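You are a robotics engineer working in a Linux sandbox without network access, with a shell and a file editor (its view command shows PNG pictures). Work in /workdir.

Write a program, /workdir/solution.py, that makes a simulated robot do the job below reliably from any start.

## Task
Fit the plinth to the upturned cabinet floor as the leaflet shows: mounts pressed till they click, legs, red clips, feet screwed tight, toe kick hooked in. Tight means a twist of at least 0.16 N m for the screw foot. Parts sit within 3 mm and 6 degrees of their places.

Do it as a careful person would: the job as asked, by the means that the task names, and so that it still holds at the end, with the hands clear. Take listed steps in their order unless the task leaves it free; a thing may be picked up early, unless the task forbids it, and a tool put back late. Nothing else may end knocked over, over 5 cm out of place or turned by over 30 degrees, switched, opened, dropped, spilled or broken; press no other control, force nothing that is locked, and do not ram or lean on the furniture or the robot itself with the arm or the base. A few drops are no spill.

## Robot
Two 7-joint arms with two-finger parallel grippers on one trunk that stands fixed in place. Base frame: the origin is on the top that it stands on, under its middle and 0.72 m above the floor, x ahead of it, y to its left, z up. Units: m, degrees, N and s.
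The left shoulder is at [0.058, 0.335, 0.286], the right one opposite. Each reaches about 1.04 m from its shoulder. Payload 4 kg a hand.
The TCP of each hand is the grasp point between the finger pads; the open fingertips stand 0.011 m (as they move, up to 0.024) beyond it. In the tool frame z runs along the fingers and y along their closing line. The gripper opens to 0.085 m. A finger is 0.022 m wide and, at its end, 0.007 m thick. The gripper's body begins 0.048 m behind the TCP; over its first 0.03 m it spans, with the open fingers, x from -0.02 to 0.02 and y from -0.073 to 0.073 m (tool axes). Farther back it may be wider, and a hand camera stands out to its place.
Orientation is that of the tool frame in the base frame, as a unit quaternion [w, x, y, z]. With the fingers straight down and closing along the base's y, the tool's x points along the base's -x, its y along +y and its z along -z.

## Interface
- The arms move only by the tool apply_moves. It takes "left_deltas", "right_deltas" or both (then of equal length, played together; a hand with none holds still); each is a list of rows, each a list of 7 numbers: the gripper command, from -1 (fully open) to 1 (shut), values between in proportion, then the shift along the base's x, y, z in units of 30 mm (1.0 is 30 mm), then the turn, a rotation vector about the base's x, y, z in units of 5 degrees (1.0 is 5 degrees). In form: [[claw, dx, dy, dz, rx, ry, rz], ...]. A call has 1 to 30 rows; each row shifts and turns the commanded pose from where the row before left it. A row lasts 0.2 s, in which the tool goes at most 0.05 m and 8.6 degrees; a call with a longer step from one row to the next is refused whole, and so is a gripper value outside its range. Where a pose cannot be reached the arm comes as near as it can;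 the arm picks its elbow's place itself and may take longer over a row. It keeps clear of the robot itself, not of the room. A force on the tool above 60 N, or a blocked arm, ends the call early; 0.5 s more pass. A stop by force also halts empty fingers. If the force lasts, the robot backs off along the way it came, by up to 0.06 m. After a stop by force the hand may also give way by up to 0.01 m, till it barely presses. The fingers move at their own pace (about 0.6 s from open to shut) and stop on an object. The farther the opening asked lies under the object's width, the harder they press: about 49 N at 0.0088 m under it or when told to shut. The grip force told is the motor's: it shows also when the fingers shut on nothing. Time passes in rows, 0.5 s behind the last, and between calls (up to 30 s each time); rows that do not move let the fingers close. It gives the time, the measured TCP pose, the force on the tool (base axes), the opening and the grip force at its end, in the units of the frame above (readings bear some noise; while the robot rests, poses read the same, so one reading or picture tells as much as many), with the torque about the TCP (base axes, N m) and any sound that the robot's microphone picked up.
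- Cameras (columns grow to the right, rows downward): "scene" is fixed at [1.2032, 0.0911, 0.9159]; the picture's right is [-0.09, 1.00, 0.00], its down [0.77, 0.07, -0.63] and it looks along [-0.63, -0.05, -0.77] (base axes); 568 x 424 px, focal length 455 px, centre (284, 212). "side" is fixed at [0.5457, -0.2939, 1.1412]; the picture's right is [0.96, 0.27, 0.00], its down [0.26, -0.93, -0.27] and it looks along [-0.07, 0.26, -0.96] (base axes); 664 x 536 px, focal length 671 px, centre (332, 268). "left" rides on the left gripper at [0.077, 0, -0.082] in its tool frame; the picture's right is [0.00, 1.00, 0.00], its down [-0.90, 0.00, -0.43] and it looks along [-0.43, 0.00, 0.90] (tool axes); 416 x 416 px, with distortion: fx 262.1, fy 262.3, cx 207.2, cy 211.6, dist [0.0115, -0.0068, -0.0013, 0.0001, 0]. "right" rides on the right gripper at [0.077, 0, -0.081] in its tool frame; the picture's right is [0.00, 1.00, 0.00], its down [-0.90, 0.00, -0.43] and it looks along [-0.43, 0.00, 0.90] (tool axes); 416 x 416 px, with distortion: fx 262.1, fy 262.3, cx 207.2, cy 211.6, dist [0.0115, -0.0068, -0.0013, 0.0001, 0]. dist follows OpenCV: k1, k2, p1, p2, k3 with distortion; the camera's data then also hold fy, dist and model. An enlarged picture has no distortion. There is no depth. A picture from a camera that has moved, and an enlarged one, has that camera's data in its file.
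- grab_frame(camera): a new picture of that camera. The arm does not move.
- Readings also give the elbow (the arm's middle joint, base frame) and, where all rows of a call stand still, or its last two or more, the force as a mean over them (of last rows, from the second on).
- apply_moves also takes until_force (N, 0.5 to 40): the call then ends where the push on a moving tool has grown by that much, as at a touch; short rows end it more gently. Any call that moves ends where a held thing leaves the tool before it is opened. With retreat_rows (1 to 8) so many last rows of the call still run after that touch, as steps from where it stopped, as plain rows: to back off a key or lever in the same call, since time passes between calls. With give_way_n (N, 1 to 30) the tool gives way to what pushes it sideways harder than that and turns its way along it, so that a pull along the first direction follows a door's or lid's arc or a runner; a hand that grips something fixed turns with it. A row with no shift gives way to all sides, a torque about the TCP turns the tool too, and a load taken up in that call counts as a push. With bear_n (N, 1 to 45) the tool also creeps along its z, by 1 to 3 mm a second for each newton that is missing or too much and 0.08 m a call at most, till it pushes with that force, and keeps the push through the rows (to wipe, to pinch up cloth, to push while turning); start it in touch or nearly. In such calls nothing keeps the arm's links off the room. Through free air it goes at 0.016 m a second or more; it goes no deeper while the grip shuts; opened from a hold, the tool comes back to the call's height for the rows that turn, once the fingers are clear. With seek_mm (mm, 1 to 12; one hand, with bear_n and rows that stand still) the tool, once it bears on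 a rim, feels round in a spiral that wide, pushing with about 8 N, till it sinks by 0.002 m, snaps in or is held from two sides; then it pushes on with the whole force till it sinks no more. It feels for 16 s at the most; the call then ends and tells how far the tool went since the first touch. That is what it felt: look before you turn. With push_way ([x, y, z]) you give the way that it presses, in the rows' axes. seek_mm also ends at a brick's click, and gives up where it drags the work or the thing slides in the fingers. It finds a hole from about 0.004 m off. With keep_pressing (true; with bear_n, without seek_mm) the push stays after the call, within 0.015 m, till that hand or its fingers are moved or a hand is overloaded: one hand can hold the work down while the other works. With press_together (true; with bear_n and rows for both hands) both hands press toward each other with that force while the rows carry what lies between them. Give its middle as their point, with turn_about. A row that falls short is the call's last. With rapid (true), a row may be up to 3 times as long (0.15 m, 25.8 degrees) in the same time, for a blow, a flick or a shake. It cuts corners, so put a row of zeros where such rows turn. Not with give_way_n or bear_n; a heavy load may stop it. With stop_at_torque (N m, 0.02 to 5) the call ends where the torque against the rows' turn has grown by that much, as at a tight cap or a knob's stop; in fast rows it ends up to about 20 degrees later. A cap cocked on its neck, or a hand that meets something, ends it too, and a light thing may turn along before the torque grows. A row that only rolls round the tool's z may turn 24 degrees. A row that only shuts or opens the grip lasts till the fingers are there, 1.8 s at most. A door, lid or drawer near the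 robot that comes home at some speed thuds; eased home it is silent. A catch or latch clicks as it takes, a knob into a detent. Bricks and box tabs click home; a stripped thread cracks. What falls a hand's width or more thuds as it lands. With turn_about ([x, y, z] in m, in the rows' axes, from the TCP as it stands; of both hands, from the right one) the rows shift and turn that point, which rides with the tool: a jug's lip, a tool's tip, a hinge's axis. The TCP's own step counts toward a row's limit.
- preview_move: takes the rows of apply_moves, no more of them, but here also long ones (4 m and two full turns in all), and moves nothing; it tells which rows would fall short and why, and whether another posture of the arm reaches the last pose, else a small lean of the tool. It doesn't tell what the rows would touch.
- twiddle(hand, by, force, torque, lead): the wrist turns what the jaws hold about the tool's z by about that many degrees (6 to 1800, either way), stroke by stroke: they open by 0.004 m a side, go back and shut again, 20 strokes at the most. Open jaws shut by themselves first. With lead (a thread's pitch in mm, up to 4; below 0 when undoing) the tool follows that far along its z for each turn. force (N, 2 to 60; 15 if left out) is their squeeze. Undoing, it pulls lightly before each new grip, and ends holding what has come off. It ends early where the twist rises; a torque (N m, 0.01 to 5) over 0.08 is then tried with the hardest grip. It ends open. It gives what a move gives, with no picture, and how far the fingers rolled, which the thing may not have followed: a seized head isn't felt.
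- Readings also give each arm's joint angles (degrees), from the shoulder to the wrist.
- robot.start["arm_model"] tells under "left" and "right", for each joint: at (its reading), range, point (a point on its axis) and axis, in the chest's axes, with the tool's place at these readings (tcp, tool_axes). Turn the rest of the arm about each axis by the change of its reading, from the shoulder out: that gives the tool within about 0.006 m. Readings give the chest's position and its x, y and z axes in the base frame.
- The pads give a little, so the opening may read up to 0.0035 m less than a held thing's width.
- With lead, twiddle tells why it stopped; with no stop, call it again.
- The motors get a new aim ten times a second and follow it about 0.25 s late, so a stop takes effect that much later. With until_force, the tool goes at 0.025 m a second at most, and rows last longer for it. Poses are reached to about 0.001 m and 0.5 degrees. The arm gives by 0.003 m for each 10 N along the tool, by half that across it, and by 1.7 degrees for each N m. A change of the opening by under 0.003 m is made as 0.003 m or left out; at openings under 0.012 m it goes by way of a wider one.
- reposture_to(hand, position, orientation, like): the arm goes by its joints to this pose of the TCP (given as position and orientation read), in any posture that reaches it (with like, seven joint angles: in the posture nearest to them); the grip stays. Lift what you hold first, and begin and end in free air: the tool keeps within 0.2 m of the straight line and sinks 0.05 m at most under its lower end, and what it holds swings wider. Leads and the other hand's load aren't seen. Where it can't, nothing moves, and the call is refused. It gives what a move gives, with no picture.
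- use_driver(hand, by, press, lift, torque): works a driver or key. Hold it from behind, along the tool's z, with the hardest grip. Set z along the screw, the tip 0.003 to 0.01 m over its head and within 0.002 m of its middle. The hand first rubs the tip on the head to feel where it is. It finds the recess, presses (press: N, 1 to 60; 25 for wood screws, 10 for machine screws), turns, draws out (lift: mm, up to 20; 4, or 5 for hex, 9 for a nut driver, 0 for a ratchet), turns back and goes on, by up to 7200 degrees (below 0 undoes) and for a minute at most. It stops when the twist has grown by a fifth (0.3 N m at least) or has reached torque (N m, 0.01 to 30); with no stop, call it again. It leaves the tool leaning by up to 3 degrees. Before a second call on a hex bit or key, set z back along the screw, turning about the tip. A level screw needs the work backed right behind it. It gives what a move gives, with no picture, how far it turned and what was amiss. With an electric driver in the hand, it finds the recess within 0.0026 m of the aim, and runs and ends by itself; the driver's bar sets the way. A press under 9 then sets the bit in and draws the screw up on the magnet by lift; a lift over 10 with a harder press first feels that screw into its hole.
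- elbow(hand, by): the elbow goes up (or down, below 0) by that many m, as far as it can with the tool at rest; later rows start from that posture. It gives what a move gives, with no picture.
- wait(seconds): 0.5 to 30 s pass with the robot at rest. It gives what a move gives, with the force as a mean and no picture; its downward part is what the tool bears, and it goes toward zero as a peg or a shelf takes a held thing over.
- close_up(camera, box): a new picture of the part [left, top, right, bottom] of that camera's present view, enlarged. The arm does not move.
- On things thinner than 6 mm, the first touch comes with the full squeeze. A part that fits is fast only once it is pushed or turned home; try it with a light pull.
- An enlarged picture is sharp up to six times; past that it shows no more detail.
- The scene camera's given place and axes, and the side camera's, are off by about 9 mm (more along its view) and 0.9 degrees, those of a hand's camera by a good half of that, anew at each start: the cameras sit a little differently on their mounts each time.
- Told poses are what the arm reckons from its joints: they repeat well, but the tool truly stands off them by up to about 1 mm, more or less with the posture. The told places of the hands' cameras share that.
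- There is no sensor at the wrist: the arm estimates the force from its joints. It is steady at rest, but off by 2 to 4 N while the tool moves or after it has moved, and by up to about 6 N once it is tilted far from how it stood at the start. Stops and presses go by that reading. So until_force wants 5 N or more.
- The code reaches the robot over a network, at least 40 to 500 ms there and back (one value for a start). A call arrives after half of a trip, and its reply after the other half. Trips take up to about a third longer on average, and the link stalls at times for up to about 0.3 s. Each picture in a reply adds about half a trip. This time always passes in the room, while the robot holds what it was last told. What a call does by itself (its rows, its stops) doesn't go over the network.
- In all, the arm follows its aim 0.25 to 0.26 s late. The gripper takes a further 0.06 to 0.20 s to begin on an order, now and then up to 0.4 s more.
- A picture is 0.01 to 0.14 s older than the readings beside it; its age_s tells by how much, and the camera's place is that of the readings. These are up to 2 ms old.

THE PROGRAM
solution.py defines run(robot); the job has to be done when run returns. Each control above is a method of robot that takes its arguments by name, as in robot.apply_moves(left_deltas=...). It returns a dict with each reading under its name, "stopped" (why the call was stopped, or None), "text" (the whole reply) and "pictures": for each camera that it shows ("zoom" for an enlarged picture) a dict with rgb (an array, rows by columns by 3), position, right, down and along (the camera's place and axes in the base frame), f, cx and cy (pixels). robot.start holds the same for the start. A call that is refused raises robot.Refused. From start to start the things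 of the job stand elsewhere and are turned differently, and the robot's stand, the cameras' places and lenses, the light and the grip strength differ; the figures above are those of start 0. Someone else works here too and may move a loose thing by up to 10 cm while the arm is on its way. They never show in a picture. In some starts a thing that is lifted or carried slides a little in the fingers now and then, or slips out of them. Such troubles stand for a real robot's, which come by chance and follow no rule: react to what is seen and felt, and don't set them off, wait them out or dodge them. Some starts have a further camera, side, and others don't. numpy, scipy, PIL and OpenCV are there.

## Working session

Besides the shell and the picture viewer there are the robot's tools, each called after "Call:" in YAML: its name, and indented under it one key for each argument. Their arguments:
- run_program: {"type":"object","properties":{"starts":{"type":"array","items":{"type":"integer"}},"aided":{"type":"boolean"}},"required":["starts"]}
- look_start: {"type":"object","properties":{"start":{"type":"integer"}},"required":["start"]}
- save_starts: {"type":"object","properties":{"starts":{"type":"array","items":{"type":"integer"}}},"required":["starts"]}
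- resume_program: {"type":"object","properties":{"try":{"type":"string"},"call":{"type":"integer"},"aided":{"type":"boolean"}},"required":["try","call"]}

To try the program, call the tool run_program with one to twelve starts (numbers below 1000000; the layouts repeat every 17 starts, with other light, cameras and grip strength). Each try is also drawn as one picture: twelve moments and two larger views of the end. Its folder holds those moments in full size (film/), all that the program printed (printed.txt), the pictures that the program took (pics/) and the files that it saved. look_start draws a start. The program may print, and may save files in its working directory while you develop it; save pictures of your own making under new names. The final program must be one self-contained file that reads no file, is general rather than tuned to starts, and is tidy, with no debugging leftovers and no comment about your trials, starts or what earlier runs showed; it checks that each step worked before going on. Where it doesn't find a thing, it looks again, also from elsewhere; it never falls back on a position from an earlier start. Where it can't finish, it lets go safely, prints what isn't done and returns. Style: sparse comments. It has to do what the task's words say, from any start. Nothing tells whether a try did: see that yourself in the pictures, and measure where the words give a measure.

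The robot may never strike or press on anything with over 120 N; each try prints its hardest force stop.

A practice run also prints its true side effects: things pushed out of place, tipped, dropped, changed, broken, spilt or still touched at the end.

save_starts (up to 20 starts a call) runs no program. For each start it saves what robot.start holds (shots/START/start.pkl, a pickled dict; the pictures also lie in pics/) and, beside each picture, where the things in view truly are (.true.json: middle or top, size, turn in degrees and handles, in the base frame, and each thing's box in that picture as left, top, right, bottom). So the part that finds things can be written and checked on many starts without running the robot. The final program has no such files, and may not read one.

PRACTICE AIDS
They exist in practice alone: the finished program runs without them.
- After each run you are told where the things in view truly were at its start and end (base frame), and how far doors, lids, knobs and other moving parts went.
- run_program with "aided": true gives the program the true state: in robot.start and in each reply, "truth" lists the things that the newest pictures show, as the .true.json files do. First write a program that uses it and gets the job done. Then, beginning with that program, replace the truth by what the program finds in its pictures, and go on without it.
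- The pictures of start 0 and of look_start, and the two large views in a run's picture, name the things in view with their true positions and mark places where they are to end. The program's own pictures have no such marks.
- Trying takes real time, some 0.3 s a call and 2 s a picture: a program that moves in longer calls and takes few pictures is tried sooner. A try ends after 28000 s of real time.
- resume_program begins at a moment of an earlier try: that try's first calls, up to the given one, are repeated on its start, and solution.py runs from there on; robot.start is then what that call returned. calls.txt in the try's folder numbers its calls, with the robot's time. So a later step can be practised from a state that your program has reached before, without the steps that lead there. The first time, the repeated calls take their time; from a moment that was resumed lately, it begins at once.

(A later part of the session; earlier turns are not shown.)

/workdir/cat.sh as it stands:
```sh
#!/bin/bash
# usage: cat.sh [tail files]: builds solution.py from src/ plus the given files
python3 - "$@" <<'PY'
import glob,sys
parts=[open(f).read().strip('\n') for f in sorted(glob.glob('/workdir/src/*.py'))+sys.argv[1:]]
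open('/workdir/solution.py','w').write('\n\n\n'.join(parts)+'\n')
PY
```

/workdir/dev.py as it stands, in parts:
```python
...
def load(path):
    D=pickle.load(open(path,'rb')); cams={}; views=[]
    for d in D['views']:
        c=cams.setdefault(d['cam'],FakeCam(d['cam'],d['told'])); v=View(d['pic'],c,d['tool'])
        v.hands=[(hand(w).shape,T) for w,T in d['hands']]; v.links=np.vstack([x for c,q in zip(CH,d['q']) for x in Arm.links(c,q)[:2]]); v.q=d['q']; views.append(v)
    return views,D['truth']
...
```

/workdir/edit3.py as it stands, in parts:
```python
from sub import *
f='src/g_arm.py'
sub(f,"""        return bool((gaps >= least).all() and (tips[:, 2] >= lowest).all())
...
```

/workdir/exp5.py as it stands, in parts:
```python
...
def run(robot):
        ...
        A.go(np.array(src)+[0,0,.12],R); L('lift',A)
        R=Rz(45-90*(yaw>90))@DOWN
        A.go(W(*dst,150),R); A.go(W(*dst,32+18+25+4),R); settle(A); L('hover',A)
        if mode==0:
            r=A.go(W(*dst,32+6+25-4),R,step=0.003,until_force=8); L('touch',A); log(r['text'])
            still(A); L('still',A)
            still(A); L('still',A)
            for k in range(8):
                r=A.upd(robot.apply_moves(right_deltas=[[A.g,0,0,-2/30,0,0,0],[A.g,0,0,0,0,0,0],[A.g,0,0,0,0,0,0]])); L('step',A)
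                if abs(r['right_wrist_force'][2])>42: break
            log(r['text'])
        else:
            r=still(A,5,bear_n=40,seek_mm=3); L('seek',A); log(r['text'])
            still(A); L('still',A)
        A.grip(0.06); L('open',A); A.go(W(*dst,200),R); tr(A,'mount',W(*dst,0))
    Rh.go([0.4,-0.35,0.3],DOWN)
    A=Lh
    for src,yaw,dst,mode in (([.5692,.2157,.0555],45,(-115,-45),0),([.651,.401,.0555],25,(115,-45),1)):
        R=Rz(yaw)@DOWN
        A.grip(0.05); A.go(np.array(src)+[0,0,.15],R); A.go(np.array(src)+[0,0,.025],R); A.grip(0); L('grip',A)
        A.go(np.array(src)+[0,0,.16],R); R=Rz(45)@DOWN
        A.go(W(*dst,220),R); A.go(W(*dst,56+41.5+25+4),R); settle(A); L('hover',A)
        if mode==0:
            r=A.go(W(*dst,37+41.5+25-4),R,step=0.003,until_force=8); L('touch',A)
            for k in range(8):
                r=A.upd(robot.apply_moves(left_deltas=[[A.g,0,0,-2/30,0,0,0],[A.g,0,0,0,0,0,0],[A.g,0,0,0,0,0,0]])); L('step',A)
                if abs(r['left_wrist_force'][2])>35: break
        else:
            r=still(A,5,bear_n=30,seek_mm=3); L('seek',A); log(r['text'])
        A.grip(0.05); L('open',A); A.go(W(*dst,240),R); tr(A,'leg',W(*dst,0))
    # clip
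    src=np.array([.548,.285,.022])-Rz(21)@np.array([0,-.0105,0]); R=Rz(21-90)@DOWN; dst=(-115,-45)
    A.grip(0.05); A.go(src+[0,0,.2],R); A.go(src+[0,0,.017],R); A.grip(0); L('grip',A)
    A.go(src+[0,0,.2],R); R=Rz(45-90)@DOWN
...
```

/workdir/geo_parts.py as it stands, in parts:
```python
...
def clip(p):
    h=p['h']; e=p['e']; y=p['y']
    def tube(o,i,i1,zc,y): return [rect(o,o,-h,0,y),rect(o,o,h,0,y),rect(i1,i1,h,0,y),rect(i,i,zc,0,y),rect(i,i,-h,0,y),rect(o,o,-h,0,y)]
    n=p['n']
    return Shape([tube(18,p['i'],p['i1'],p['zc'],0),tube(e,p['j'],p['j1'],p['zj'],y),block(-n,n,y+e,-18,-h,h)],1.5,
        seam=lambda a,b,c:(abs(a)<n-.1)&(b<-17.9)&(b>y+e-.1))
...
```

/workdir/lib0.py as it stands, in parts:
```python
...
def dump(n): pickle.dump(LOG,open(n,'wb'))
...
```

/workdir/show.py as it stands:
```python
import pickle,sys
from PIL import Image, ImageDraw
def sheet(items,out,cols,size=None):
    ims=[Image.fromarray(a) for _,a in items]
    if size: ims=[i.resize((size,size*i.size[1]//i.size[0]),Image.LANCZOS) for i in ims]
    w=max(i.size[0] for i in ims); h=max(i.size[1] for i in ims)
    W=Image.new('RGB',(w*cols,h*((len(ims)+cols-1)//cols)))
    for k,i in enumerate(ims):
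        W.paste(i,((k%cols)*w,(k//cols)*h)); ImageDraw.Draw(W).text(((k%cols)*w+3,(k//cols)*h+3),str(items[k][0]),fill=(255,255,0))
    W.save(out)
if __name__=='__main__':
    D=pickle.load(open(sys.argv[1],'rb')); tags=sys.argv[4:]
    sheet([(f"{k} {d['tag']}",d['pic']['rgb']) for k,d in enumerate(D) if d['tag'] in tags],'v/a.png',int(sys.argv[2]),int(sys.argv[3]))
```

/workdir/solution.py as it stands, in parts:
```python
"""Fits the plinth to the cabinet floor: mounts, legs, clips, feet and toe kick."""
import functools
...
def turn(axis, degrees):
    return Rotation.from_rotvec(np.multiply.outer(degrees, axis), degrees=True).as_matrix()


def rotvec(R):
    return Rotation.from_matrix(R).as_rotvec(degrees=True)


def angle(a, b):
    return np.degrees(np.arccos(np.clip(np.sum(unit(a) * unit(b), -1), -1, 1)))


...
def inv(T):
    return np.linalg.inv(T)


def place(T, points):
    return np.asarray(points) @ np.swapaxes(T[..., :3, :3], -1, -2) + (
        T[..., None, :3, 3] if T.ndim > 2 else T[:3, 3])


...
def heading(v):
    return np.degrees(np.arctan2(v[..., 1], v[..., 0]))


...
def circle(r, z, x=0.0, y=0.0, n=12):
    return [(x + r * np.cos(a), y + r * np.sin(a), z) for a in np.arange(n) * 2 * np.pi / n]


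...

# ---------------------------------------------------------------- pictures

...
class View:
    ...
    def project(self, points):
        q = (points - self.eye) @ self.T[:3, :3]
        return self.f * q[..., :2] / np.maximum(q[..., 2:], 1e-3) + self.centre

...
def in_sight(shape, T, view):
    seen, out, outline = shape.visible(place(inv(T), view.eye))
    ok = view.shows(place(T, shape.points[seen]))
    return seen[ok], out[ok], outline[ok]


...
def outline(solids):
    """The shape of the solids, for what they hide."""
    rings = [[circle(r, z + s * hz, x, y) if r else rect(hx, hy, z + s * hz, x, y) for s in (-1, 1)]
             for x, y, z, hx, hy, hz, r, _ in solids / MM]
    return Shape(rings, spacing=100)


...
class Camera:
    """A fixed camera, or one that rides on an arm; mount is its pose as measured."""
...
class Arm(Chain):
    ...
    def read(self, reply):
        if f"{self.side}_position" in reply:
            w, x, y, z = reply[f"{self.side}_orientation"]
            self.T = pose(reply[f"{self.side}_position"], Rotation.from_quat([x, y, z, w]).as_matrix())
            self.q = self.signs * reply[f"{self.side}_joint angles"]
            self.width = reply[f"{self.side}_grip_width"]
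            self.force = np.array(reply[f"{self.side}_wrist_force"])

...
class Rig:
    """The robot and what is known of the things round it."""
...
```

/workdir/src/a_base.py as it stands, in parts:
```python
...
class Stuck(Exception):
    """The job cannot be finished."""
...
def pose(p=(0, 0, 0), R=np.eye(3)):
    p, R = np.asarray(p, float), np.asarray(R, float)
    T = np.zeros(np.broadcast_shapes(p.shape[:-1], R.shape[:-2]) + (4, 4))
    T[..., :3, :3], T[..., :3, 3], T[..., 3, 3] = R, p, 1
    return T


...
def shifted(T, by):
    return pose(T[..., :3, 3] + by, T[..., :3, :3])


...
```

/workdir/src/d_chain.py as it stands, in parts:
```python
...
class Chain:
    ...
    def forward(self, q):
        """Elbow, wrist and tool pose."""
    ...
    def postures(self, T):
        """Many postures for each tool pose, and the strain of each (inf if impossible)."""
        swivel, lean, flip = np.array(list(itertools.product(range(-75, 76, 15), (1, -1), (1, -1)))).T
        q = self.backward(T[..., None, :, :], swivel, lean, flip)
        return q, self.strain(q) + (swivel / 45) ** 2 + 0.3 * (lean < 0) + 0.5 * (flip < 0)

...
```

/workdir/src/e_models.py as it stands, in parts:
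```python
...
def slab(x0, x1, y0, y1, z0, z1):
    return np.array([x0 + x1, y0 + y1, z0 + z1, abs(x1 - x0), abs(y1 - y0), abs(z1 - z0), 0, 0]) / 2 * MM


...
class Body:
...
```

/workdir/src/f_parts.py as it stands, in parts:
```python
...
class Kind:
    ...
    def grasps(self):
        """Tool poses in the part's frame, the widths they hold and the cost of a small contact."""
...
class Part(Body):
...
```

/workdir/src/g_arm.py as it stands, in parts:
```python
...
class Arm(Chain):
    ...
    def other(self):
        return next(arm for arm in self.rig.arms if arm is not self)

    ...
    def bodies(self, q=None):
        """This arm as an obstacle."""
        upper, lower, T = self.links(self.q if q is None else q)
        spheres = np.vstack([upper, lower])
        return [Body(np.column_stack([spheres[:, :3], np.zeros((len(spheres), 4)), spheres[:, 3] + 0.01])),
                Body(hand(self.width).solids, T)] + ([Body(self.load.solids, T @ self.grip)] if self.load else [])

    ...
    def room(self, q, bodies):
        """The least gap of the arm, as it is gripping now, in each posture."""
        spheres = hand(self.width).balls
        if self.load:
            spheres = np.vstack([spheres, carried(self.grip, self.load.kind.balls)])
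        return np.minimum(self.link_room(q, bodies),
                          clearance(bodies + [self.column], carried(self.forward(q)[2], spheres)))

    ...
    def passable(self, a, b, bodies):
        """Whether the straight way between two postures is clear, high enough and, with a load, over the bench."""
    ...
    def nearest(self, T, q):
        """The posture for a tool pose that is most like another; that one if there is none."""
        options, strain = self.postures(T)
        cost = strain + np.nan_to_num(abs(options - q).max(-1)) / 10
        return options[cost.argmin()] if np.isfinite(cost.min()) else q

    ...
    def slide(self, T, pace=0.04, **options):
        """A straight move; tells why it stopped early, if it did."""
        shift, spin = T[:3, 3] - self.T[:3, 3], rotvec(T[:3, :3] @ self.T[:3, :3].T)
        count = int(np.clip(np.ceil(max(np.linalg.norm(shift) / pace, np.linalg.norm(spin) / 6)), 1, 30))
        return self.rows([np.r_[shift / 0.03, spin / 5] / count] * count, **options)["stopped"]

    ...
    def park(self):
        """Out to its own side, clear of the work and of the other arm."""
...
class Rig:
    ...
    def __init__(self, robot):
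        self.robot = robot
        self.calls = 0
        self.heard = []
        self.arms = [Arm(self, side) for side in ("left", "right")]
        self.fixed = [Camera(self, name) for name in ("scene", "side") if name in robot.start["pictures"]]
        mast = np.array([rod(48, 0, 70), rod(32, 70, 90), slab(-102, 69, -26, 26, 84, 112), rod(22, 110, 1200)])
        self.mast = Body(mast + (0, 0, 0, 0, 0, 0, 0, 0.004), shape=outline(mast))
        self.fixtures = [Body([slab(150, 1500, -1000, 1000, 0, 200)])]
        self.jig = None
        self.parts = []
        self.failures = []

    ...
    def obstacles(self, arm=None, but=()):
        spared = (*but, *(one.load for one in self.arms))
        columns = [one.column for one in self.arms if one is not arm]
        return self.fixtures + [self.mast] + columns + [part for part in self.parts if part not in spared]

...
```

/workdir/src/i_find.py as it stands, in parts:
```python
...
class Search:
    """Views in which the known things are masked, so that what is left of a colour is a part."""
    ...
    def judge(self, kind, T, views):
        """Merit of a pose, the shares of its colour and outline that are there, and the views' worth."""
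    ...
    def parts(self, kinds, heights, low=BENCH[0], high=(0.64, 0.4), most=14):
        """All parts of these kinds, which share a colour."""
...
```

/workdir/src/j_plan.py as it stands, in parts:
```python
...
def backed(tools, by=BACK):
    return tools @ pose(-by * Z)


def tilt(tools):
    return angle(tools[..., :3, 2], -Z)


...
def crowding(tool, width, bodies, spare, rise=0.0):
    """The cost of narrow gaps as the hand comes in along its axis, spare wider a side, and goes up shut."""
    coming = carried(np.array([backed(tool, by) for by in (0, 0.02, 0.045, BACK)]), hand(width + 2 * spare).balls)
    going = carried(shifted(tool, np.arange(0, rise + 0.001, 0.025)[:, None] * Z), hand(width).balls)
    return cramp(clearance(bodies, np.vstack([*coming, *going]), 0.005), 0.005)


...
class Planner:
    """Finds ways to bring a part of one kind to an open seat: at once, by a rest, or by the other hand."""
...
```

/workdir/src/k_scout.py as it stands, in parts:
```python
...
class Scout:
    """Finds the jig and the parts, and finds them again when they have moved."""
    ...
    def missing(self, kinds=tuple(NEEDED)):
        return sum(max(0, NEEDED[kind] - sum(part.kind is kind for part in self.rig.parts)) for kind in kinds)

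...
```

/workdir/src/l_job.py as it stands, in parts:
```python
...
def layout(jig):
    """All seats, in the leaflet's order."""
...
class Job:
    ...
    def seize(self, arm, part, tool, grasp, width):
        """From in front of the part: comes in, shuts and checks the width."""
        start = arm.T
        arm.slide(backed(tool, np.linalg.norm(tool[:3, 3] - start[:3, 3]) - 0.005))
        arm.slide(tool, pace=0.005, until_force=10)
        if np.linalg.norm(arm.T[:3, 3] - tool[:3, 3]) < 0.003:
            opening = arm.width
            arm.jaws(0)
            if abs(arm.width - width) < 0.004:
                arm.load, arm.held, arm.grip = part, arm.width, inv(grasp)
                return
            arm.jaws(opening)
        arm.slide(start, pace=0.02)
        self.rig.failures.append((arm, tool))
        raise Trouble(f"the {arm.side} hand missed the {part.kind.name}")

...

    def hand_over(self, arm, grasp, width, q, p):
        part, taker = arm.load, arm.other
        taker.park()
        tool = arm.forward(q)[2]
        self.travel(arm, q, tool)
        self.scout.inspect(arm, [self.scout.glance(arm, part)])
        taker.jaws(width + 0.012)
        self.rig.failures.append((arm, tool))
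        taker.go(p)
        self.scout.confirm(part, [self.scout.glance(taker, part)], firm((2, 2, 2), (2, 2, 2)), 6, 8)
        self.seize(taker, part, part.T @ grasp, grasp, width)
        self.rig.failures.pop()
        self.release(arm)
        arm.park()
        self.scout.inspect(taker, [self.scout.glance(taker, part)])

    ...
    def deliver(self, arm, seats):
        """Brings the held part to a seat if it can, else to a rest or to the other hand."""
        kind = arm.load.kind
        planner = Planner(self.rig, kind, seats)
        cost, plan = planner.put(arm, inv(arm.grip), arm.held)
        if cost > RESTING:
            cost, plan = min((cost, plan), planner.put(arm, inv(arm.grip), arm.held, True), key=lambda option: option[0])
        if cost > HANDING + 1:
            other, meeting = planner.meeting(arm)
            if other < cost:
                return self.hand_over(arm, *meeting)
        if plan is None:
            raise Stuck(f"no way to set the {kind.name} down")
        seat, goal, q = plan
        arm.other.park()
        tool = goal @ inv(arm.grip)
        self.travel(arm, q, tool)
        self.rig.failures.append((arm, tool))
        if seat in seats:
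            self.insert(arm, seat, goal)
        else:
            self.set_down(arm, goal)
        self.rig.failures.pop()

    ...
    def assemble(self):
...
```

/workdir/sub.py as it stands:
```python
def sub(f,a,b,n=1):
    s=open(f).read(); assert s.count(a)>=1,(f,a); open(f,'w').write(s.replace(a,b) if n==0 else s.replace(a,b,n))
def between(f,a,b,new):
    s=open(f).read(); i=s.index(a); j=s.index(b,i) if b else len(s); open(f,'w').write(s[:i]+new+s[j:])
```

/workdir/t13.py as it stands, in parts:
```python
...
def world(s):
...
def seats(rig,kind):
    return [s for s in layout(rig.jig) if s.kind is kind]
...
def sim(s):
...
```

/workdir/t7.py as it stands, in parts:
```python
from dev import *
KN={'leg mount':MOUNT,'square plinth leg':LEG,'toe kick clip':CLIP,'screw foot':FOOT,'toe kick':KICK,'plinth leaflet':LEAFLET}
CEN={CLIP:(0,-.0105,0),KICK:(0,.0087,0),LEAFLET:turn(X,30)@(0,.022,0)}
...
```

```bash
cd /workdir && export OMP_NUM_THREADS=1 OPENBLAS_NUM_THREADS=1; cat > t18.py <<'EOF'
from t13 import *
og=Arm.go
def go(self,goal):
    try: og(self,goal)
    except Trouble:
        b=self.rig.obstacles(self)+self.other.bodies()
        print('from',self.q.round(),self.T[:3,3],'to',goal.round(),self.forward(goal)[2][:3,3],'load',self.load and self.load.kind.name,self.room(np.array([self.q,goal]),b))
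        q=goal; e,w,T=self.forward(goal); print(e,w,T[:3,2])
        for p in np.linspace(T[:3, 3], self.shoulder * (1, 0.3, 1) + 0.4 * X, 4)[1:]:
            n = self.nearest(pose(p, T[:3, :3]), q); print(n.round(),self.room(np.linspace(q,n,8),b),self.passable(n,q,b),self.passable(self.q,n,b)); q=n
        raise SystemExit
Arm.go=go
sim(3)
EOF
python3 t18.py
```

```text
from [-49.  47.   0.  68.  -1.  80.  -4.] [ 0.388  -0.063   0.1414] to [-140.   51.   62.   95.  -27.   58.  -19.] [ 0.0357 -0.1524  0.1224] load None [0.025 0.025]
[-0.1812  0.1118  0.5528] [-0.0699 -0.1473  0.4132] [ 0.3411 -0.0166 -0.9399]
[-130.   31.   60.  111.  -11.   46.  -12.] [ 0.025   0.0154 -0.0053 -0.0259 -0.0461 -0.064  -0.0698 -0.0558] False False
[-107.   15.   53.  114.    5.   45.   -3.] [-0.0558 -0.0389 -0.0184  0.0029  0.0245  0.025   0.025   0.025 ] True True
[-80.  14.  53. 103.  -4.  50.  29.] [0.025 0.025 0.025 0.025 0.025 0.025 0.025 0.025] True True
```

```bash
cd /workdir && export OMP_NUM_THREADS=1 OPENBLAS_NUM_THREADS=1; python3 - <<'EOF'
from sub import *
sub('src/g_arm.py',"""        self.fixtures = [Body([slab(150""","""        self.behind = [Body([slab(-600, 0, -22, 22, 110, 1200)]), Body([slab(-900, -350, -1500, 1500, 0, 1500)])]
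        self.fixtures = [Body([slab(150""")
sub('src/g_arm.py',"return self.fixtures + [self.mast] + columns + [part","return self.fixtures + [self.mast] + self.behind + columns + [part")
EOF
cat > t19.py <<'EOF'
from t13 import *
rig=world(0); k=CLIP
rig.parts=[p for p in rig.parts if p.kind in (CLIP,FOOT,KICK)]
for arm in rig.arms: slide(arm,shifted(arm.T,Z*max(0,.38-arm.T[2,3])))
for arm in rig.arms: arm.park()
p=max([p for p in rig.parts if p.kind is k],key=lambda p:p.T[0,3]); arm=rig.arms[0]
P=Planner(rig,k,seats(rig,k),[p]); G,W,C=k.grasps
for g in range(len(G)):
    tool=p.T@G[g]
    if tilt(tool)<72 and W[g]<.04 and np.isfinite(arm.postures(tool)[1].min()) and np.isfinite(crowding(tool,W[g],rig.obstacles(arm,[p]),.009,LIFT)):
        print(round(tilt(tool)),[arm.postures(T)[1].min().round(1) for T in (backed(tool),backed(tool,.04),tool,shifted(tool,.04*Z),shifted(tool,LIFT*Z))],arm.postures(tool)[0][20].round())
EOF
python3 t19.py; python3 t13.py 3
```

```text
45 [np.float64(0.8), np.float64(0.8), np.float64(1.1), np.float64(1.0), np.float64(1.2)] [-18.  85.  -0.  20.  47.  77. -97.]
45 [np.float64(0.8), np.float64(0.9), np.float64(1.2), np.float64(1.0), np.float64(1.2)] [-18.  85.   0.  19.  47.  77. -97.]
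3 |m l2>0 l3>1 l5>1 l10R>8 l1>0 |l l1>0 l1>0 l1>0 l12H12>1 |c l3>1 r6>3 |f l2>0 l2>0 l9R>7 l2>0 l15H14>1 |t r1>0 cpu 77 moves 61 200s
```

```bash
cd /workdir && cat > tail.py <<'EOF'
import pickle,time,os,traceback,builtins
LOGF=open('log.txt','w'); CALLF=open('mycalls.txt','w')
np.set_printoptions(precision=1,suppress=True,linewidth=200)
T0=time.time(); STATE={'t':0,'truth':{},'n':0,'off':0}
def log(*a):
    for f in (LOGF,CALLF): builtins.print(f"[{STATE['t']:.0f}s #{STATE['rig'].calls if 'rig' in STATE else 0}]",*a,file=f,flush=True)
def print(*a): log('PRINT',*a); builtins.print(f"{STATE['t']:.0f}",*a)
KINDS={k.name:k for k in (MOUNT,LEG,CLIP,FOOT,KICK,LEAFLET)}
KN={'leg mount':MOUNT,'square plinth leg':LEG,'toe kick clip':CLIP,'screw foot':FOOT,'toe kick':KICK,'plinth leaflet':LEAFLET}
CEN={CLIP:(0,-.0105,0),KICK:(0,.0087,0),LEAFLET:turn(X,30)@(0,.022,0)}
def versus(kind,T):
    c=place(T,CEN.get(kind,(0,0,0))); ts=[t for t in STATE['truth'].values() if KN.get(t['name']) is kind]
    if not ts: return ''
    t=min(ts,key=lambda t:np.linalg.norm(c-t['centre'])); n=360/len(kind.turns)
    return f"err {(c-t['centre'])*1e3} tilt {angle(T[:3,2],Z):.1f}/{t['tilt']} yaw {0 if kind.round else (heading(T[:3,0])-t['yaw']+n/2)%n-n/2:.1f}"
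def injig(T): return (place(inv(STATE['rig'].jig),T[:3,3])*1e3).round(1) if STATE['rig'].jig is not None else T[:3,3]*1e3
_call=Rig.call
def call(self,name,**k):
    STATE['rig']=self
    try: r=_call(self,name,**k)
    except Trouble as e: log('REFUSED',name,e); raise
    STATE['t']=r.get('time_s',STATE['t'])
    if r.get('truth'): STATE['truth']=dict(enumerate(r['truth']))
    extra={a:v for a,v in r.items() if a.startswith('the ') or a=='heard'}
    side=k.get('hand') or ('left' if 'left_deltas' in k else 'right' if 'right_deltas' in k else None)
    txt=f"{name} {side or ''} "+str({a:v for a,v in k.items() if a in ('until_force','seek_mm','by','camera')})
    if side:
        arm=self.arms[side=='right']; txt+=f" p {injig(arm.T)} F {arm.force} w {arm.width*1e3:.1f} q {arm.q.round()}"
    builtins.print(f"[{STATE['t']:.0f}s #{self.calls}]   ",txt,r.get('stopped') or '',extra or '',file=CALLF,flush=True)
    if any('leant' in a or 'heard' in a and v!='snap' for a,v in extra.items()) or r.get('stopped') and not any(w in r['stopped'] for w in ('as much as was asked','torque asked')): log('NOTE',name,side,r.get('stopped'),extra)
    return r
Rig.call=call
def snap(view,items,tag,crop=None):
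    im=np.ascontiguousarray(np.clip(255*(view.rgb/255)**0.6,0,255).astype(np.uint8))
    for (shape,T),col in zip(items,[(0,255,0),(255,0,255)]+[(255,255,0)]*30):
        for p in view.project(in_sight(shape,T,view)[0]): cv2.circle(im,(int(p[0]*16),int(p[1]*16)),12,col,-1,cv2.LINE_AA,4)
    cv2.imwrite(f"f{STATE['rig'].calls:04d}_{tag}.jpg",im[...,::-1],[cv2.IMWRITE_JPEG_QUALITY,88])
def keep(views,tag,**more):
    pickle.dump(dict(views=[dict(pic={**v.pic,'rgb':cv2.imencode('.png',v.pic['rgb'])[1]},cam=v.camera.name,told=v.camera.told,mount=v.camera.mount,board=getattr(v.camera,'board',None),tool=v.tool,hands=v.state[0],q=v.state[1]) for v in views],truth=list(STATE['truth'].values()),jig=STATE['rig'].jig,**more),open(f"p{STATE['rig'].calls:04d}_{tag}.pkl",'wb'))
_view=Camera.view
def view(self,picture):
    v=_view(self,picture); v.pic={a:picture[a] for a in ('rgb','f','cx','cy')}; v.state=[(a.width,a.T) for a in self.rig.arms],[a.q for a in self.rig.arms]; return v
Camera.view=view
_follow=Search.follow
def follow(self,kind,T,stiffness):
    got=[]; judge=self.judge; self.judge=lambda k,P,v:(got.append((judge(k,P,v),P)),got[-1][0])[1]
    r=_follow(self,kind,T,stiffness); del self.judge; j,P=max(got,key=lambda g:g[0][0]); P=kind.nearest(P,T)
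    who=traceback.extract_stack(limit=3)[1].name
    if who!='update' or r[0] is None:
        log(f"  {who} {kind.name} {'ok' if r[0] is not None else 'NONE'} col {j[1]:.2f} out {j[2]:.2f} w {j[3]:.1f} moved {(P[:3,3]-T[:3,3])*1e3} {rotvec(P[:3,:3]@T[:3,:3].T)}",versus(kind,P))
    if who!='update':
        STATE['n']+=1
        for i,v in enumerate(self.views): snap(v,[(kind.shape,P)],f"{STATE['n']}{who}{i}")
        keep(self.views,f"{STATE['n']}{who}",kind=kind.name,T=T,stiffness=stiffness,found=P,known=[(b.kind.name,b.T) for b in self.known if isinstance(b,Part)])
    return r
Search.follow=follow
_update=Scout.update
def update(self,views):
    before=list(self.rig.parts); t=time.process_time(); keep(views,'update',known=[(b.kind.name,b.T,b.seated) for b in before]); _update(self,views)
    log(f"update cpu {time.process_time()-t:.0f} missing {self.missing()} gone",[p.kind.name for p in before if p not in self.rig.parts],'new',[(p.kind.name,injig(p.T).round().astype(int).tolist(),round(angle(p.T[:3,2],Z))) for p in self.rig.parts if p not in before])
Scout.update=update
def traced(cls,name,tell):
    f=getattr(cls,name)
    def g(self,*a,**k):
        log(name,tell(self,*a)); return f(self,*a,**k)
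    setattr(cls,name,g)
traced(Job,'seize',lambda s,arm,part,tool,grasp,width:f"{arm.side} {part.kind.name} at {injig(part.T)} tilt {tilt(tool):.0f} grasp tilt {tilt(grasp):.0f} width {width*1e3:.0f}")
traced(Job,'insert',lambda s,arm,seat,goal:f"{arm.side} {seat.kind.name} at {injig(seat.T)} tilt {tilt(arm.T):.0f}")
for n in ('hand_over','set_down','tighten'): traced(Job,n,lambda s,arm,*a:arm.side)
traced(Job,'recover',lambda s:''); traced(Scout,'rescan',lambda s,m:injig(pose(m)))
_aim=Job.aim
def aim(self,arm,seat,goal,helped):
    r=_aim(self,arm,seat,goal,helped); log('  aim',(r[:3,3]-goal[:3,3])*1e3,rotvec(r[:3,:3]@goal[:3,:3].T)); return r
Job.aim=aim
def save(job):
    rig=job.rig; idx=lambda p:None if p is None else rig.parts.index(p)
    cams=rig.fixed+[a.camera for a in rig.arms]
    pickle.dump(dict(start=STATE['start'],calls=rig.calls,jig=rig.jig,cams={c.name:(c.mount,c.board) for c in cams},
        fixtures=[(b.solids,b.T,b.shape is not None) for b in rig.fixtures],parts=[(p.kind.name,p.T,p.seated) for p in rig.parts],
        seats=[(idx(s.part),s.done) for s in job.seats],arms=[(a.claw,idx(a.load),a.grip,a.held) for a in rig.arms]),open(f'c{rig.calls:04d}.pkl','wb'))
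for n in ('take','deliver'):
    def wrapped(self,*a,f=getattr(Job,n),n=n):
        if not all(x.load is None or x.load in self.rig.parts for x in self.rig.arms): return f(self,*a)
        STATE['rig'].call('wait',seconds=.5); save(self); log('==',n,f"real {time.time()-T0:.0f} cpu {time.process_time():.0f}")
        if OPT.get('until') and any(s.kind.name==OPT['until'] for s in a[-1]): raise Stuck('dev stop')
        return f(self,*a)
    setattr(Job,n,wrapped)
OPT=eval(open('/workdir/opt.txt').read()) if os.path.exists('/workdir/opt.txt') else {}
if os.path.exists('/workdir/data/grasps.pkl'):
    for n,g in pickle.load(open('/workdir/data/grasps.pkl','rb')).items(): KINDS[n].__dict__['grasps']=g
_init=Job.__init__; _work=Job.work
def init(self,robot):
    self.resumed=None
    if robot.start.get('time_s',0)>0:
        t=robot.start['time_s']; C=self.resumed=pickle.load(open(OPT['resume'],'rb'))
        class Proxy:
            start=C['start']
            def __getattr__(s,n): return getattr(robot,n)
        _init(self,Proxy()); rig=self.rig; STATE['start']=C['start']; rig.jig=C['jig']; rig.calls=C['calls']
        rig.fixed=[c for c in rig.fixed if c.name in C['cams']]
        for c in rig.fixed+[a.camera for a in rig.arms]: c.mount,c.board=C['cams'][c.name]
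        rig.fixtures=[Body(s,T,(LEAFLET.shape if len(s)==1 else outline(s)) if sh else None) for s,T,sh in C['fixtures']]
        for n,T,seated in C['parts']: rig.parts.append(Part(KINDS[n],T)); rig.parts[-1].seated=seated
        self.seats=layout(rig.jig)
        for s,(i,done) in zip(self.seats,C['seats']): s.part,s.done=None if i is None else rig.parts[i],done
        for a,(claw,i,grip,held) in zip(rig.arms,C['arms']): a.claw,a.load,a.grip,a.held=claw,None if i is None else rig.parts[i],grip,held; a.read(robot.start)
    else:
        STATE['start']={k:v for k,v in robot.start.items() if k!='truth'}; STATE['start']['pictures']={n:{**p,'rgb':np.broadcast_to(np.uint8(0),p['rgb'].shape[:2]+(0,))} for n,p in robot.start['pictures'].items()}
        _init(self,robot)
    STATE['rig']=self.rig
def work(self):
    try:
        if OPT.get('exp'): exec(open(OPT['exp']).read(),globals(),{'job':self})
        else: self.assemble() if self.resumed else _work(self)
    except (Trouble,Stuck): raise
    except Exception: log(traceback.format_exc()); raise
    finally: log('END',f"real {time.time()-T0:.0f} cpu {time.process_time():.0f} done",sum(s.done for s in self.seats))
Job.__init__,Job.work=init,work
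EOF
echo "{'until':'clip'}" > opt.txt; ./cat.sh tail.py; python3 -c "import ast;ast.parse(open('solution.py').read())"; (for i in $(seq 1 12); do sleep 20; ps aux --sort=-%cpu | head -4 | cut -c1-170; done > v/ps.txt 2>&1 &)
```

```text
(no output)
```

Call:
run_program:
  starts: [8]
  aided: true

```text
start 8: the program ran to its end; ended at 490 s after 372 calls; force stops 0; side effects: none; picture: runs/014_start8/film.png
truly, at the start (base frame, m): square plinth leg middle [0.45, 0.255, 0.056], turned 90.0 degrees; square plinth leg middle [0.333, 0.344, 0.042], turned -165.0 degrees; square plinth leg middle [0.395, 0.341, 0.056], turned -137.0 degrees; square plinth leg middle [0.494, 0.275, 0.056], turned -147.0 degrees; toe kick clip middle [0.689, 0.269, 0.022], turned -89.0 degrees; toe kick clip middle [0.649, 0.436, 0.022], turned 6.0 degrees; toe kick middle [0.396, 0.045, 0.063], turned 90.0 degrees; leg mount middle [0.351, -0.248, 0.023], turned -157.0 degrees; leg mount middle [0.64, -0.205, 0.034], turned 90.0 degrees; leg mount middle [0.495, -0.381, 0.032], turned -167.0 degrees; leg mount middle [0.634, -0.405, 0.024], turned -123.0 degrees; screw foot middle [0.395, -0.365, 0.028], turned -111.0 degrees; screw foot middle [0.464, -0.183, 0.028], turned 110.0 degrees; screw foot middle [0.576, 0.328, 0.028], turned -164.0 degrees; screw foot middle [0.654, 0.354, 0.028], turned 32.0 degrees; upturned cabinet floor middle [0.56, 0.045, 0.023], turned 90.0 degrees
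truly, at the end (base frame, m): square plinth leg middle [0.606, 0.16, 0.079], turned 90.0 degrees; square plinth leg middle [0.495, -0.07, 0.079], turned 180.0 degrees; square plinth leg middle [0.606, -0.07, 0.079], turned -180.0 degrees; square plinth leg middle [0.496, 0.161, 0.079], turned -180.0 degrees; toe kick clip middle [0.689, 0.269, 0.022], turned -89.0 degrees; toe kick clip middle [0.649, 0.436, 0.022], turned 6.0 degrees; toe kick middle [0.396, 0.045, 0.063], turned 90.0 degrees; leg mount middle [0.606, 0.16, 0.038], turned -90.0 degrees; leg mount middle [0.605, -0.07, 0.038], turned 90.0 degrees; leg mount middle [0.495, -0.069, 0.038], turned -90.0 degrees; leg mount middle [0.496, 0.161, 0.038], turned -90.0 degrees; screw foot middle [0.395, -0.365, 0.028], turned -111.0 degrees; screw foot middle [0.464, -0.183, 0.028], turned 110.0 degrees; screw foot middle [0.576, 0.328, 0.028], turned -164.0 degrees; screw foot middle [0.654, 0.354, 0.028], turned 32.0 degrees; orange t-shirt middle [0.233, -0.478, 0.044], its own corners (two of the hem, then the upper outer ends) [[0.327, -0.47, 0.003], [0.223, -0.496, 0.002], [0.314, -0.349, 0.012], [0.302, -0.537, 0.001]], the middle of its top edge [0.123, -0.446, 0.005], 12% lying open
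485 Stopped: dev stop.
```

```bash
cd /workdir; cat v/ps.txt | sed -n '9,16p'; cut -c1-170 runs/014_start8/log.txt | head -80; du -sh runs/014_start8; df -h . | tail -1
```

```text
USER       PID %CPU %MEM    VSZ   RSS TTY      STAT START   TIME COMMAND
USER       PID %CPU %MEM    VSZ   RSS TTY      STAT START   TIME COMMAND
[85s #116] update cpu 44 missing 0 gone [] new [('toe kick', [0, 155, 63], 0), ('mount', [-426, 65, 32], 0), ('mount', [-450, -75, 24], 27), ('mount', [-293, 209, 23], 31
[117s #117] == take real 148 cpu 56
[128s #123]   confirm mount ok col 1.00 out 0.95 w 1.0 moved [ 0.1  0.1 -0.2] [ 0.1  0.  -0.1] err [ 0.1 -0.5 -0.6] tilt 0.1/0 yaw 0.5
[128s #123] seize right mount at [-426.3   64.8   31.4] tilt 0 grasp tilt 0 width 36
[138s #128]   inspect mount ok col 1.00 out 0.91 w 0.8 moved [0.2 0.  0.6] [-0.1  0.2  0.1] err [ 0.4  0.4 -0.1] tilt 0.1/0 yaw 0.3
[139s #129] == deliver real 168 cpu 57
[144s #132] insert right mount at [-115.   65.   38.] tilt 0
[144s #133]   inspect mount ok col 0.99 out 0.87 w 0.7 moved [0. 0. 0.] [-0.  -0.1 -0. ] err [ 0.3 -0.2  0. ] tilt 0.3/0 yaw -0.4
[144s #133]   aim [-0.2  0.2  0. ] [0. 0. 0.]
[166s #152]   confirm mount ok col 1.00 out 0.97 w 1.0 moved [-0.  -0.4 -0.1] [ 0.  -0.   0.1] err [ 0.3 -0.6 -0.1] tilt 0.0/0 yaw 0.0
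[168s #153] == take real 223 cpu 57
[172s #157]   confirm mount ok col 1.00 out 0.97 w 1.0 moved [-0.1  0.1  0. ] [-0.1 -0.2  0. ] err [ 0.1 -0.3 -0.1] tilt 0.0/0 yaw -0.0
[172s #157] seize right mount at [-249.9  -79.9   33.9] tilt 0 grasp tilt 0 width 36
[183s #162]   inspect mount ok col 0.98 out 0.94 w 0.8 moved [ 0.  -0.1 -0.3] [-0.1 -0.  -0.1] err [ 0.4 -0.2 -0.2] tilt 0.2/0 yaw 0.1
[184s #163] == deliver real 239 cpu 58
[186s #165] insert right mount at [-115.  -45.   38.] tilt 0
[186s #166]   inspect mount ok col 0.99 out 0.94 w 0.8 moved [ 0.  0. -0.] [ 0.1  0.  -0. ] err [ 0.3 -0.3 -0.1] tilt 0.1/0 yaw 0.0
[186s #166]   aim [0.2 0.3 0. ] [0. 0. 0.]
[213s #189]   confirm mount ok col 1.00 out 0.97 w 1.0 moved [ 0.2  0.3 -0.2] [0.  0.  0.1] err [ 0.5 -0.  -0.2] tilt 0.0/0 yaw 0.0
[214s #190] == take real 297 cpu 58
[220s #195]   confirm mount ok col 0.99 out 0.96 w 1.0 moved [-0.2  0.6 -0.1] [0.3 0.4 0.3] err [ 0.3  0.3 -0.6] tilt 26.5/26 yaw 0.1
[220s #195] seize right mount at [-449.3  -74.4   23.4] tilt 26 grasp tilt 0 width 36
[230s #200]   inspect mount ok col 1.00 out 0.96 w 0.8 moved [-0.4 -0.5  0.7] [-0.3  0.2 -0.1] err [-0.4  0.1 -0.5] tilt 26.3/26 yaw 0.2
[231s #201] == deliver real 315 cpu 59
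[237s #204] insert right mount at [115.  65.  38.] tilt 0
[237s #205]   inspect mount ok col 0.99 out 0.95 w 0.8 moved [ 0.  -0.1 -0.1] [ 0.1 -0.1 -0.1] err [ 0.7  0.1 -0.1] tilt 0.2/0 yaw -0.1
[237s #205]   aim [0.1 0.5 0. ] [0. 0. 0.]
[263s #228]   confirm mount ok col 1.00 out 0.97 w 1.0 moved [0.2 0.5 0. ] [ 0.  -0.   0.1] err [-0.2  0.3  0. ] tilt 0.0/0 yaw 0.1
[265s #229] == take real 386 cpu 59
[280s #237]   confirm mount ok col 0.98 out 0.94 w 1.0 moved [-0.2 -0.3  0.1] [0.  0.1 0. ] err [0.1 0.  0.2] tilt 31.1/31 yaw -0.1
[280s #237] seize left mount at [-293.   209.    23.2] tilt 31 grasp tilt 0 width 36
[289s #242]   inspect mount ok col 1.00 out 0.95 w 0.7 moved [ 0.1 -0.6  0.2] [ 0.   0.  -0.1] err [-0.5 -0.3  0.3] tilt 31.0/31 yaw -0.0
[290s #243] == deliver real 412 cpu 60
[296s #246] insert left mount at [115. -45.  38.] tilt 0
[296s #247]   inspect mount ok col 0.98 out 0.87 w 0.4 moved [-0.1 -0.  -0.2] [-0.1 -0.1 -0.1] err [-0.3 -0.8 -0.3] tilt 0.4/1 yaw -0.2
[296s #247]   aim [0.5 0.4 0. ] [0. 0. 0.]
[316s #265]   confirm mount ok col 1.00 out 0.96 w 1.0 moved [ 0.4  0.4 -0.2] [ 0.  -0.2 -0. ] err [-0.1  0.1 -0.2] tilt 0.2/0 yaw -0.1
[318s #266] == take real 457 cpu 60
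[324s #270]   confirm leg ok col 0.97 out 0.61 w 0.8 moved [-0.  -0.1  0.1] [ 0.2 -0.1  0.3] err [ 0.5 -0.2 -0.3] tilt 0.2/0 yaw 0.1
[324s #270] seize left leg at [230.   66.1  55.7] tilt 0 grasp tilt 0 width 26
[335s #275]   inspect leg ok col 0.41 out 0.63 w 0.3 moved [-0.3 -0.2  0.6] [ 0.1 -0.1 -0. ] err [-0.1 -0.4  0.9] tilt 0.2/0 yaw 0.2
[336s #276] == deliver real 479 cpu 63
[340s #279] insert left leg at [115.   65.   78.5] tilt 0
[340s #280]   inspect leg ok col 0.97 out 0.82 w 0.2 moved [-0.1 -0.1 -0.1] [-0.1  0.1 -0.1] err [0.3 0.1 0.3] tilt 0.1/0 yaw -0.0
[340s #280]   confirm mount ok col 0.88 out 0.96 w 1.0 moved [ 0.3 -0.1 -0.7] [ 0.  -0.  -0.1] err [ 0.1 -0.7 -0.7] tilt 0.1/0 yaw -0.0
[340s #280]   aim [0.6 0.5 0. ] [0. 0. 0.]
[352s #290]   confirm leg ok col 1.00 out 0.83 w 0.3 moved [0.7 1.  0.1] [ 0.  -0.2  0.2] err [ 0.3 -0.2 -0.4] tilt 0.2/0 yaw 0.1
[354s #291] == take real 500 cpu 63
[360s #295]   confirm leg ok col 0.99 out 0.70 w 0.9 moved [ 0.2 -0.3  0.1] [ 0. -0.  0.] err [ 0.7 -0.3 -0.4] tilt 0.1/0 yaw -0.1
[360s #295] seize left leg at [209.8 110.   55.6] tilt 0 grasp tilt 0 width 26
[369s #300]   inspect leg ok col 0.84 out 0.93 w 0.5 moved [ 0.1 -0.1  0.4] [ 0.1  0.1 -0.1] err [-0.1 -0.7  0.8] tilt 0.1/0 yaw -0.1
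[371s #301] == deliver real 518 cpu 66
[375s #304] insert left leg at [115.  -45.   78.5] tilt 0
[375s #305]   inspect leg ok col 0.99 out 0.90 w 0.3 moved [-0.2 -0.  -0.1] [-0.  -0.1 -0. ] err [ 0.  -0.3  0.3] tilt 0.2/0 yaw -0.2
[375s #305]   confirm mount ok col 0.87 out 0.96 w 1.0 moved [-0.  -0.2 -0.7] [ 0.1 -0.2 -0. ] err [-0.1 -0.1 -0.9] tilt 0.4/0 yaw -0.1
[375s #305]   aim [0.3 0.1 0. ] [ 0.   0.  -0.1]
[388s #315]   confirm leg ok col 1.00 out 0.91 w 0.3 moved [0.7 0.4 0.1] [ 0.  -0.3 -0.2] err [ 0.2  0.  -0.4] tilt 0.3/0 yaw -0.3
[389s #316] == take real 539 cpu 66
[413s #323]   confirm leg ok col 0.78 out 0.60 w 1.0 moved [ 0.6 -0.1  0. ] [0.1 0.2 0.1] err [ 1.  -0.1 -0.4] tilt 0.1/0 yaw -0.4
[413s #323] seize right leg at [296.  164.7  55.6] tilt 15 grasp tilt 15 width 26
[423s #328]   inspect leg ok col 0.52 out 0.81 w 0.6 moved [ 0.6  0.5 -0.4] [-0.1 -0.1 -0.1] err [ 0.9  0.5 -0. ] tilt 0.1/0 yaw -0.3
[424s #329] == deliver real 576 cpu 77
[429s #332] insert right leg at [-115.   -45.    78.5] tilt 15
[429s #333]   inspect leg ok col 0.98 out 0.92 w 0.4 moved [-0.2  0.  -0.3] [-0.  -0.1 -0. ] err [-0.  -0.2  0.2] tilt 0.3/0 yaw 0.1
[429s #333]   confirm mount ok col 0.96 out 0.98 w 1.0 moved [0.4 0.2 0.1] [ 0.  -0.1 -0.1] err [ 0.8  0.2 -0.1] tilt 0.1/0 yaw -0.1
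[429s #333]   aim [0.5 0.5 0. ] [ 0.  0. -0.]
[442s #343]   confirm leg ok col 0.98 out 0.98 w 0.1 moved [1.  0.4 0. ] [ 0.  -0.2  0.1] err [ 0.3  0.1 -0.5] tilt 0.2/0 yaw 0.1
[444s #344] == take real 601 cpu 77
[454s #349]   confirm leg ok col 0.92 out 0.67 w 1.0 moved [ 0.3 -0.6  0. ] [0.1 0.1 0.2] err [ 0.7 -0.5 -0.6] tilt 0.1/0 yaw -0.2
[454s #349] seize right leg at [298.5 227.1  41.4] tilt 15 grasp tilt 15 width 26
[464s #354]   inspect leg ok col 0.61 out 0.95 w 0.6 moved [-0.1 -0.  -0.5] [ 0. -0.  0.] err [ 0.3 -0.4  0.3] tilt 0.1/0 yaw -0.4
[465s #355] == deliver real 624 cpu 82
[471s #358] insert right leg at [-115.    65.    78.5] tilt 15
[471s #359]   inspect leg ok col 0.98 out 0.85 w 0.3 moved [-0.2 -0.  -0.3] [-0.1 -0.1 -0. ] err [ 0.1  0.1 -0. ] tilt 0.2/0 yaw -0.1
[471s #359]   confirm mount ok col 0.98 out 0.97 w 1.0 moved [ 0.7  0.9 -0.3] [-0.   0.1  0. ] err [ 0.9 -0.7 -0.4] tilt 0.1/0 yaw 0.0
[471s #359]   aim [0.7 0.5 0. ] [0.  0.  0.1]
[484s #369]   confirm leg ok col 0.99 out 0.98 w 0.2 moved [0.3 0.3 0.1] [ 0.  -0.2  0. ] err [ 0.6  0.1 -0.4] tilt 0.2/0 yaw -0.0
[485s #370] == take real 651 cpu 82
[485s #370] END real 651 cpu 82 done 8
[485s #370] PRINT Stopped: dev stop.
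66M	runs/014_start8
/dev/vda        252G  2.9G   79G   4% /
```

```bash
cd /workdir && sed -n '/#123\]/,/#153\]/p;/#279\]/,/#291\]/p' runs/014_start8/mycalls.txt | grep -v close_up | cut -c1-190 | sed 's/ q \[.*\] / /'; cat > sh.py <<'EOF'
import sys,glob,os,numpy as np
from PIL import Image
from show import sheet
d=sys.argv[1]; fs=[f for p in sys.argv[4:] for f in sorted(glob.glob(f'runs/{d}/f*{p}*.jpg'))]
sheet([(os.path.basename(f)[1:-4],np.array(Image.open(f))) for f in fs[:24]],'v/a.png',int(sys.argv[2]),int(sys.argv[3]))
EOF
python3 sh.py 014_start8 4 400 0133 0247 0275 0280 0290 0343 0333
```

```text
[128s #123]   confirm mount ok col 1.00 out 0.95 w 1.0 moved [ 0.1  0.1 -0.2] [ 0.1  0.  -0.1] err [ 0.1 -0.5 -0.6] tilt 0.1/0 yaw 0.5
[128s #123] seize right mount at [-426.3   64.8   31.4] tilt 0 grasp tilt 0 width 36
[129s #124]    apply_moves right {} p [-426.6   65.4  130.5] F [0.7 0.4 0.4] w 54.0  
[132s #125]    apply_moves right {'until_force': 10} p [-426.6   65.7   54.6] F [1.3 0.4 2.1] w 54.0  
[134s #126]    apply_moves right {} p [-426.8   65.6   54.8] F [1.4 0.3 2.4] w 36.0  
[138s #127]    apply_moves right {'until_force': 30} p [-426.5   64.9  135. ] F [ 1.9  1.1 -0.9] w 36.0  
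[138s #128]   inspect mount ok col 1.00 out 0.91 w 0.8 moved [0.2 0.  0.6] [-0.1  0.2  0.1] err [ 0.4  0.4 -0.1] tilt 0.1/0 yaw 0.3
[139s #129]    wait  {}  
[139s #129] == deliver real 168 cpu 57
[141s #130]    reposture_to right {} p [-331.4   65.4  169.8] F [ 2.5  0.7 -0.2] w 36.0  
[143s #131]    reposture_to right {} p [-139.8   65.2  117.8] F [ 1.7 -1.   0.5] w 36.0  
[144s #132]    wait  {}  
[144s #132] insert right mount at [-115.   65.   38.] tilt 0
[144s #133]   inspect mount ok col 0.99 out 0.87 w 0.7 moved [0. 0. 0.] [-0.  -0.1 -0. ] err [ 0.3 -0.2  0. ] tilt 0.3/0 yaw -0.4
[144s #133]   aim [-0.2  0.2  0. ] [0. 0. 0.]
[145s #134]    apply_moves right {} p [-116.3   64.8  117.7] F [ 1.4 -0.8  0.9] w 36.0  
[147s #135]    apply_moves right {'until_force': 10} p [-113.6   66.3   77.2] F [2.5 0.5 0.7] w 36.0  
[148s #136]    apply_moves right {} p [-114.8   64.9   79.4] F [2.2 0.4 0.5] w 36.0  
[149s #137]    apply_moves right {} p [-115.1   65.2   78.2] F [0.9 0.  1. ] w 36.0  
[150s #138]    apply_moves right {} p [-115.1   65.3   78. ] F [1.4 0.  0.8] w 36.0  
[153s #139]    apply_moves right {'until_force': 9} p [-115.2   65.1   62.2] F [0.8 1.5 1.5] w 36.0 stopped in row 12 (right hand): the force on the to
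[154s #140]    apply_moves right {} p [-115.2   65.    62.1] F [0.1 0.9 4.9] w 36.0  
[155s #141]    apply_moves right {} p [-115.2   65.    62.1] F [-1.6 -0.2 10.6] w 36.0  
[156s #142]    apply_moves right {} p [-115.1   65.    62. ] F [-2.8 -0.9 14.4] w 36.0  
[157s #143]    apply_moves right {} p [-115.1   64.9   62. ] F [-3.9 -1.5 18.2] w 36.0  
[159s #144]    apply_moves right {} p [-115.1   64.9   61.9] F [-5.8 -2.7 23.7] w 36.0  
[160s #145]    apply_moves right {} p [-115.1   64.8   61.8] F [-6.8 -3.5 27.5] w 36.0  
[161s #146]    apply_moves right {} p [-115.4   65.    60.9] F [-7.8 -4.4 32. ] w 36.0  {'heard': 'snap'}
[162s #147]    apply_moves right {} p [-115.4   65.    60.9] F [-1.7 -0.5 11.5] w 36.0  
[163s #148]    apply_moves right {} p [-115.4   65.    61. ] F [0.5 0.9 4. ] w 36.0  
[164s #149]    apply_moves right {} p [-115.5   65.    59.6] F [2.4 1.4 2. ] w 46.8  
[165s #150]    apply_moves right {} p [-115.8   65.2   80.4] F [ 1.4  0.  -0.7] w 46.8  
[166s #151]    apply_moves right {} p [-115.6   65.5  140.2] F [0.8 0.6 0. ] w 46.8  
[166s #152]   confirm mount ok col 1.00 out 0.97 w 1.0 moved [-0.  -0.4 -0.1] [ 0.  -0.   0.1] err [ 0.3 -0.6 -0.1] tilt 0.0/0 yaw 0.0
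[168s #153]    wait  {}  
[340s #279]    wait  {}  
[340s #279] insert left leg at [115.   65.   78.5] tilt 0
[340s #280]   inspect leg ok col 0.97 out 0.82 w 0.2 moved [-0.1 -0.1 -0.1] [-0.1  0.1 -0.1] err [0.3 0.1 0.3] tilt 0.1/0 yaw -0.0
[340s #280]   confirm mount ok col 0.88 out 0.96 w 1.0 moved [ 0.3 -0.1 -0.7] [ 0.  -0.  -0.1] err [ 0.1 -0.7 -0.7] tilt 0.1/0 yaw -0.0
[340s #280]   aim [0.6 0.5 0. ] [0. 0. 0.]
[341s #281]    apply_moves left {} p [115.6  64.  159.1] F [ 0.1  1.  -1.9] w 26.0  
[343s #282]    apply_moves left {'until_force': 10} p [115.4  63.5 120.8] F [ 2.5 -0.3 -0.3] w 26.0  
[344s #283]    apply_moves left {} p [116.1  64.1 119.8] F [ 1.6 -1.2 -0.8] w 26.0  
[344s #284]    apply_moves left {} p [115.7  63.7 120.2] F [ 0.6 -1.1 -1.1] w 26.0  
[345s #285]    apply_moves left {} p [114.7  64.6 119.9] F [ 0.2 -0.2 -0.5] w 26.0  
[349s #286]    apply_moves left {'until_force': 9} p [115.8  64.   96.6] F [ 0.   3.2 -2.2] w 26.0 stopped in row 16 (left hand): the force on the tool
[350s #287]    apply_moves left {} p [115.8  64.   96.5] F [ 0.4  3.5 -2.8] w 36.8  
[351s #288]    apply_moves left {} p [116.2  64.3 116.5] F [-0.4 -0.6 -0.7] w 36.8  
[352s #289]    apply_moves left {} p [116.4  64.3 176.2] F [0.6 2.  0.1] w 36.8  
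[352s #290]   confirm leg ok col 1.00 out 0.83 w 0.3 moved [0.7 1.  0.1] [ 0.  -0.2  0.2] err [ 0.3 -0.2 -0.4] tilt 0.2/0 yaw 0.1
[354s #291]    wait  {}  
```

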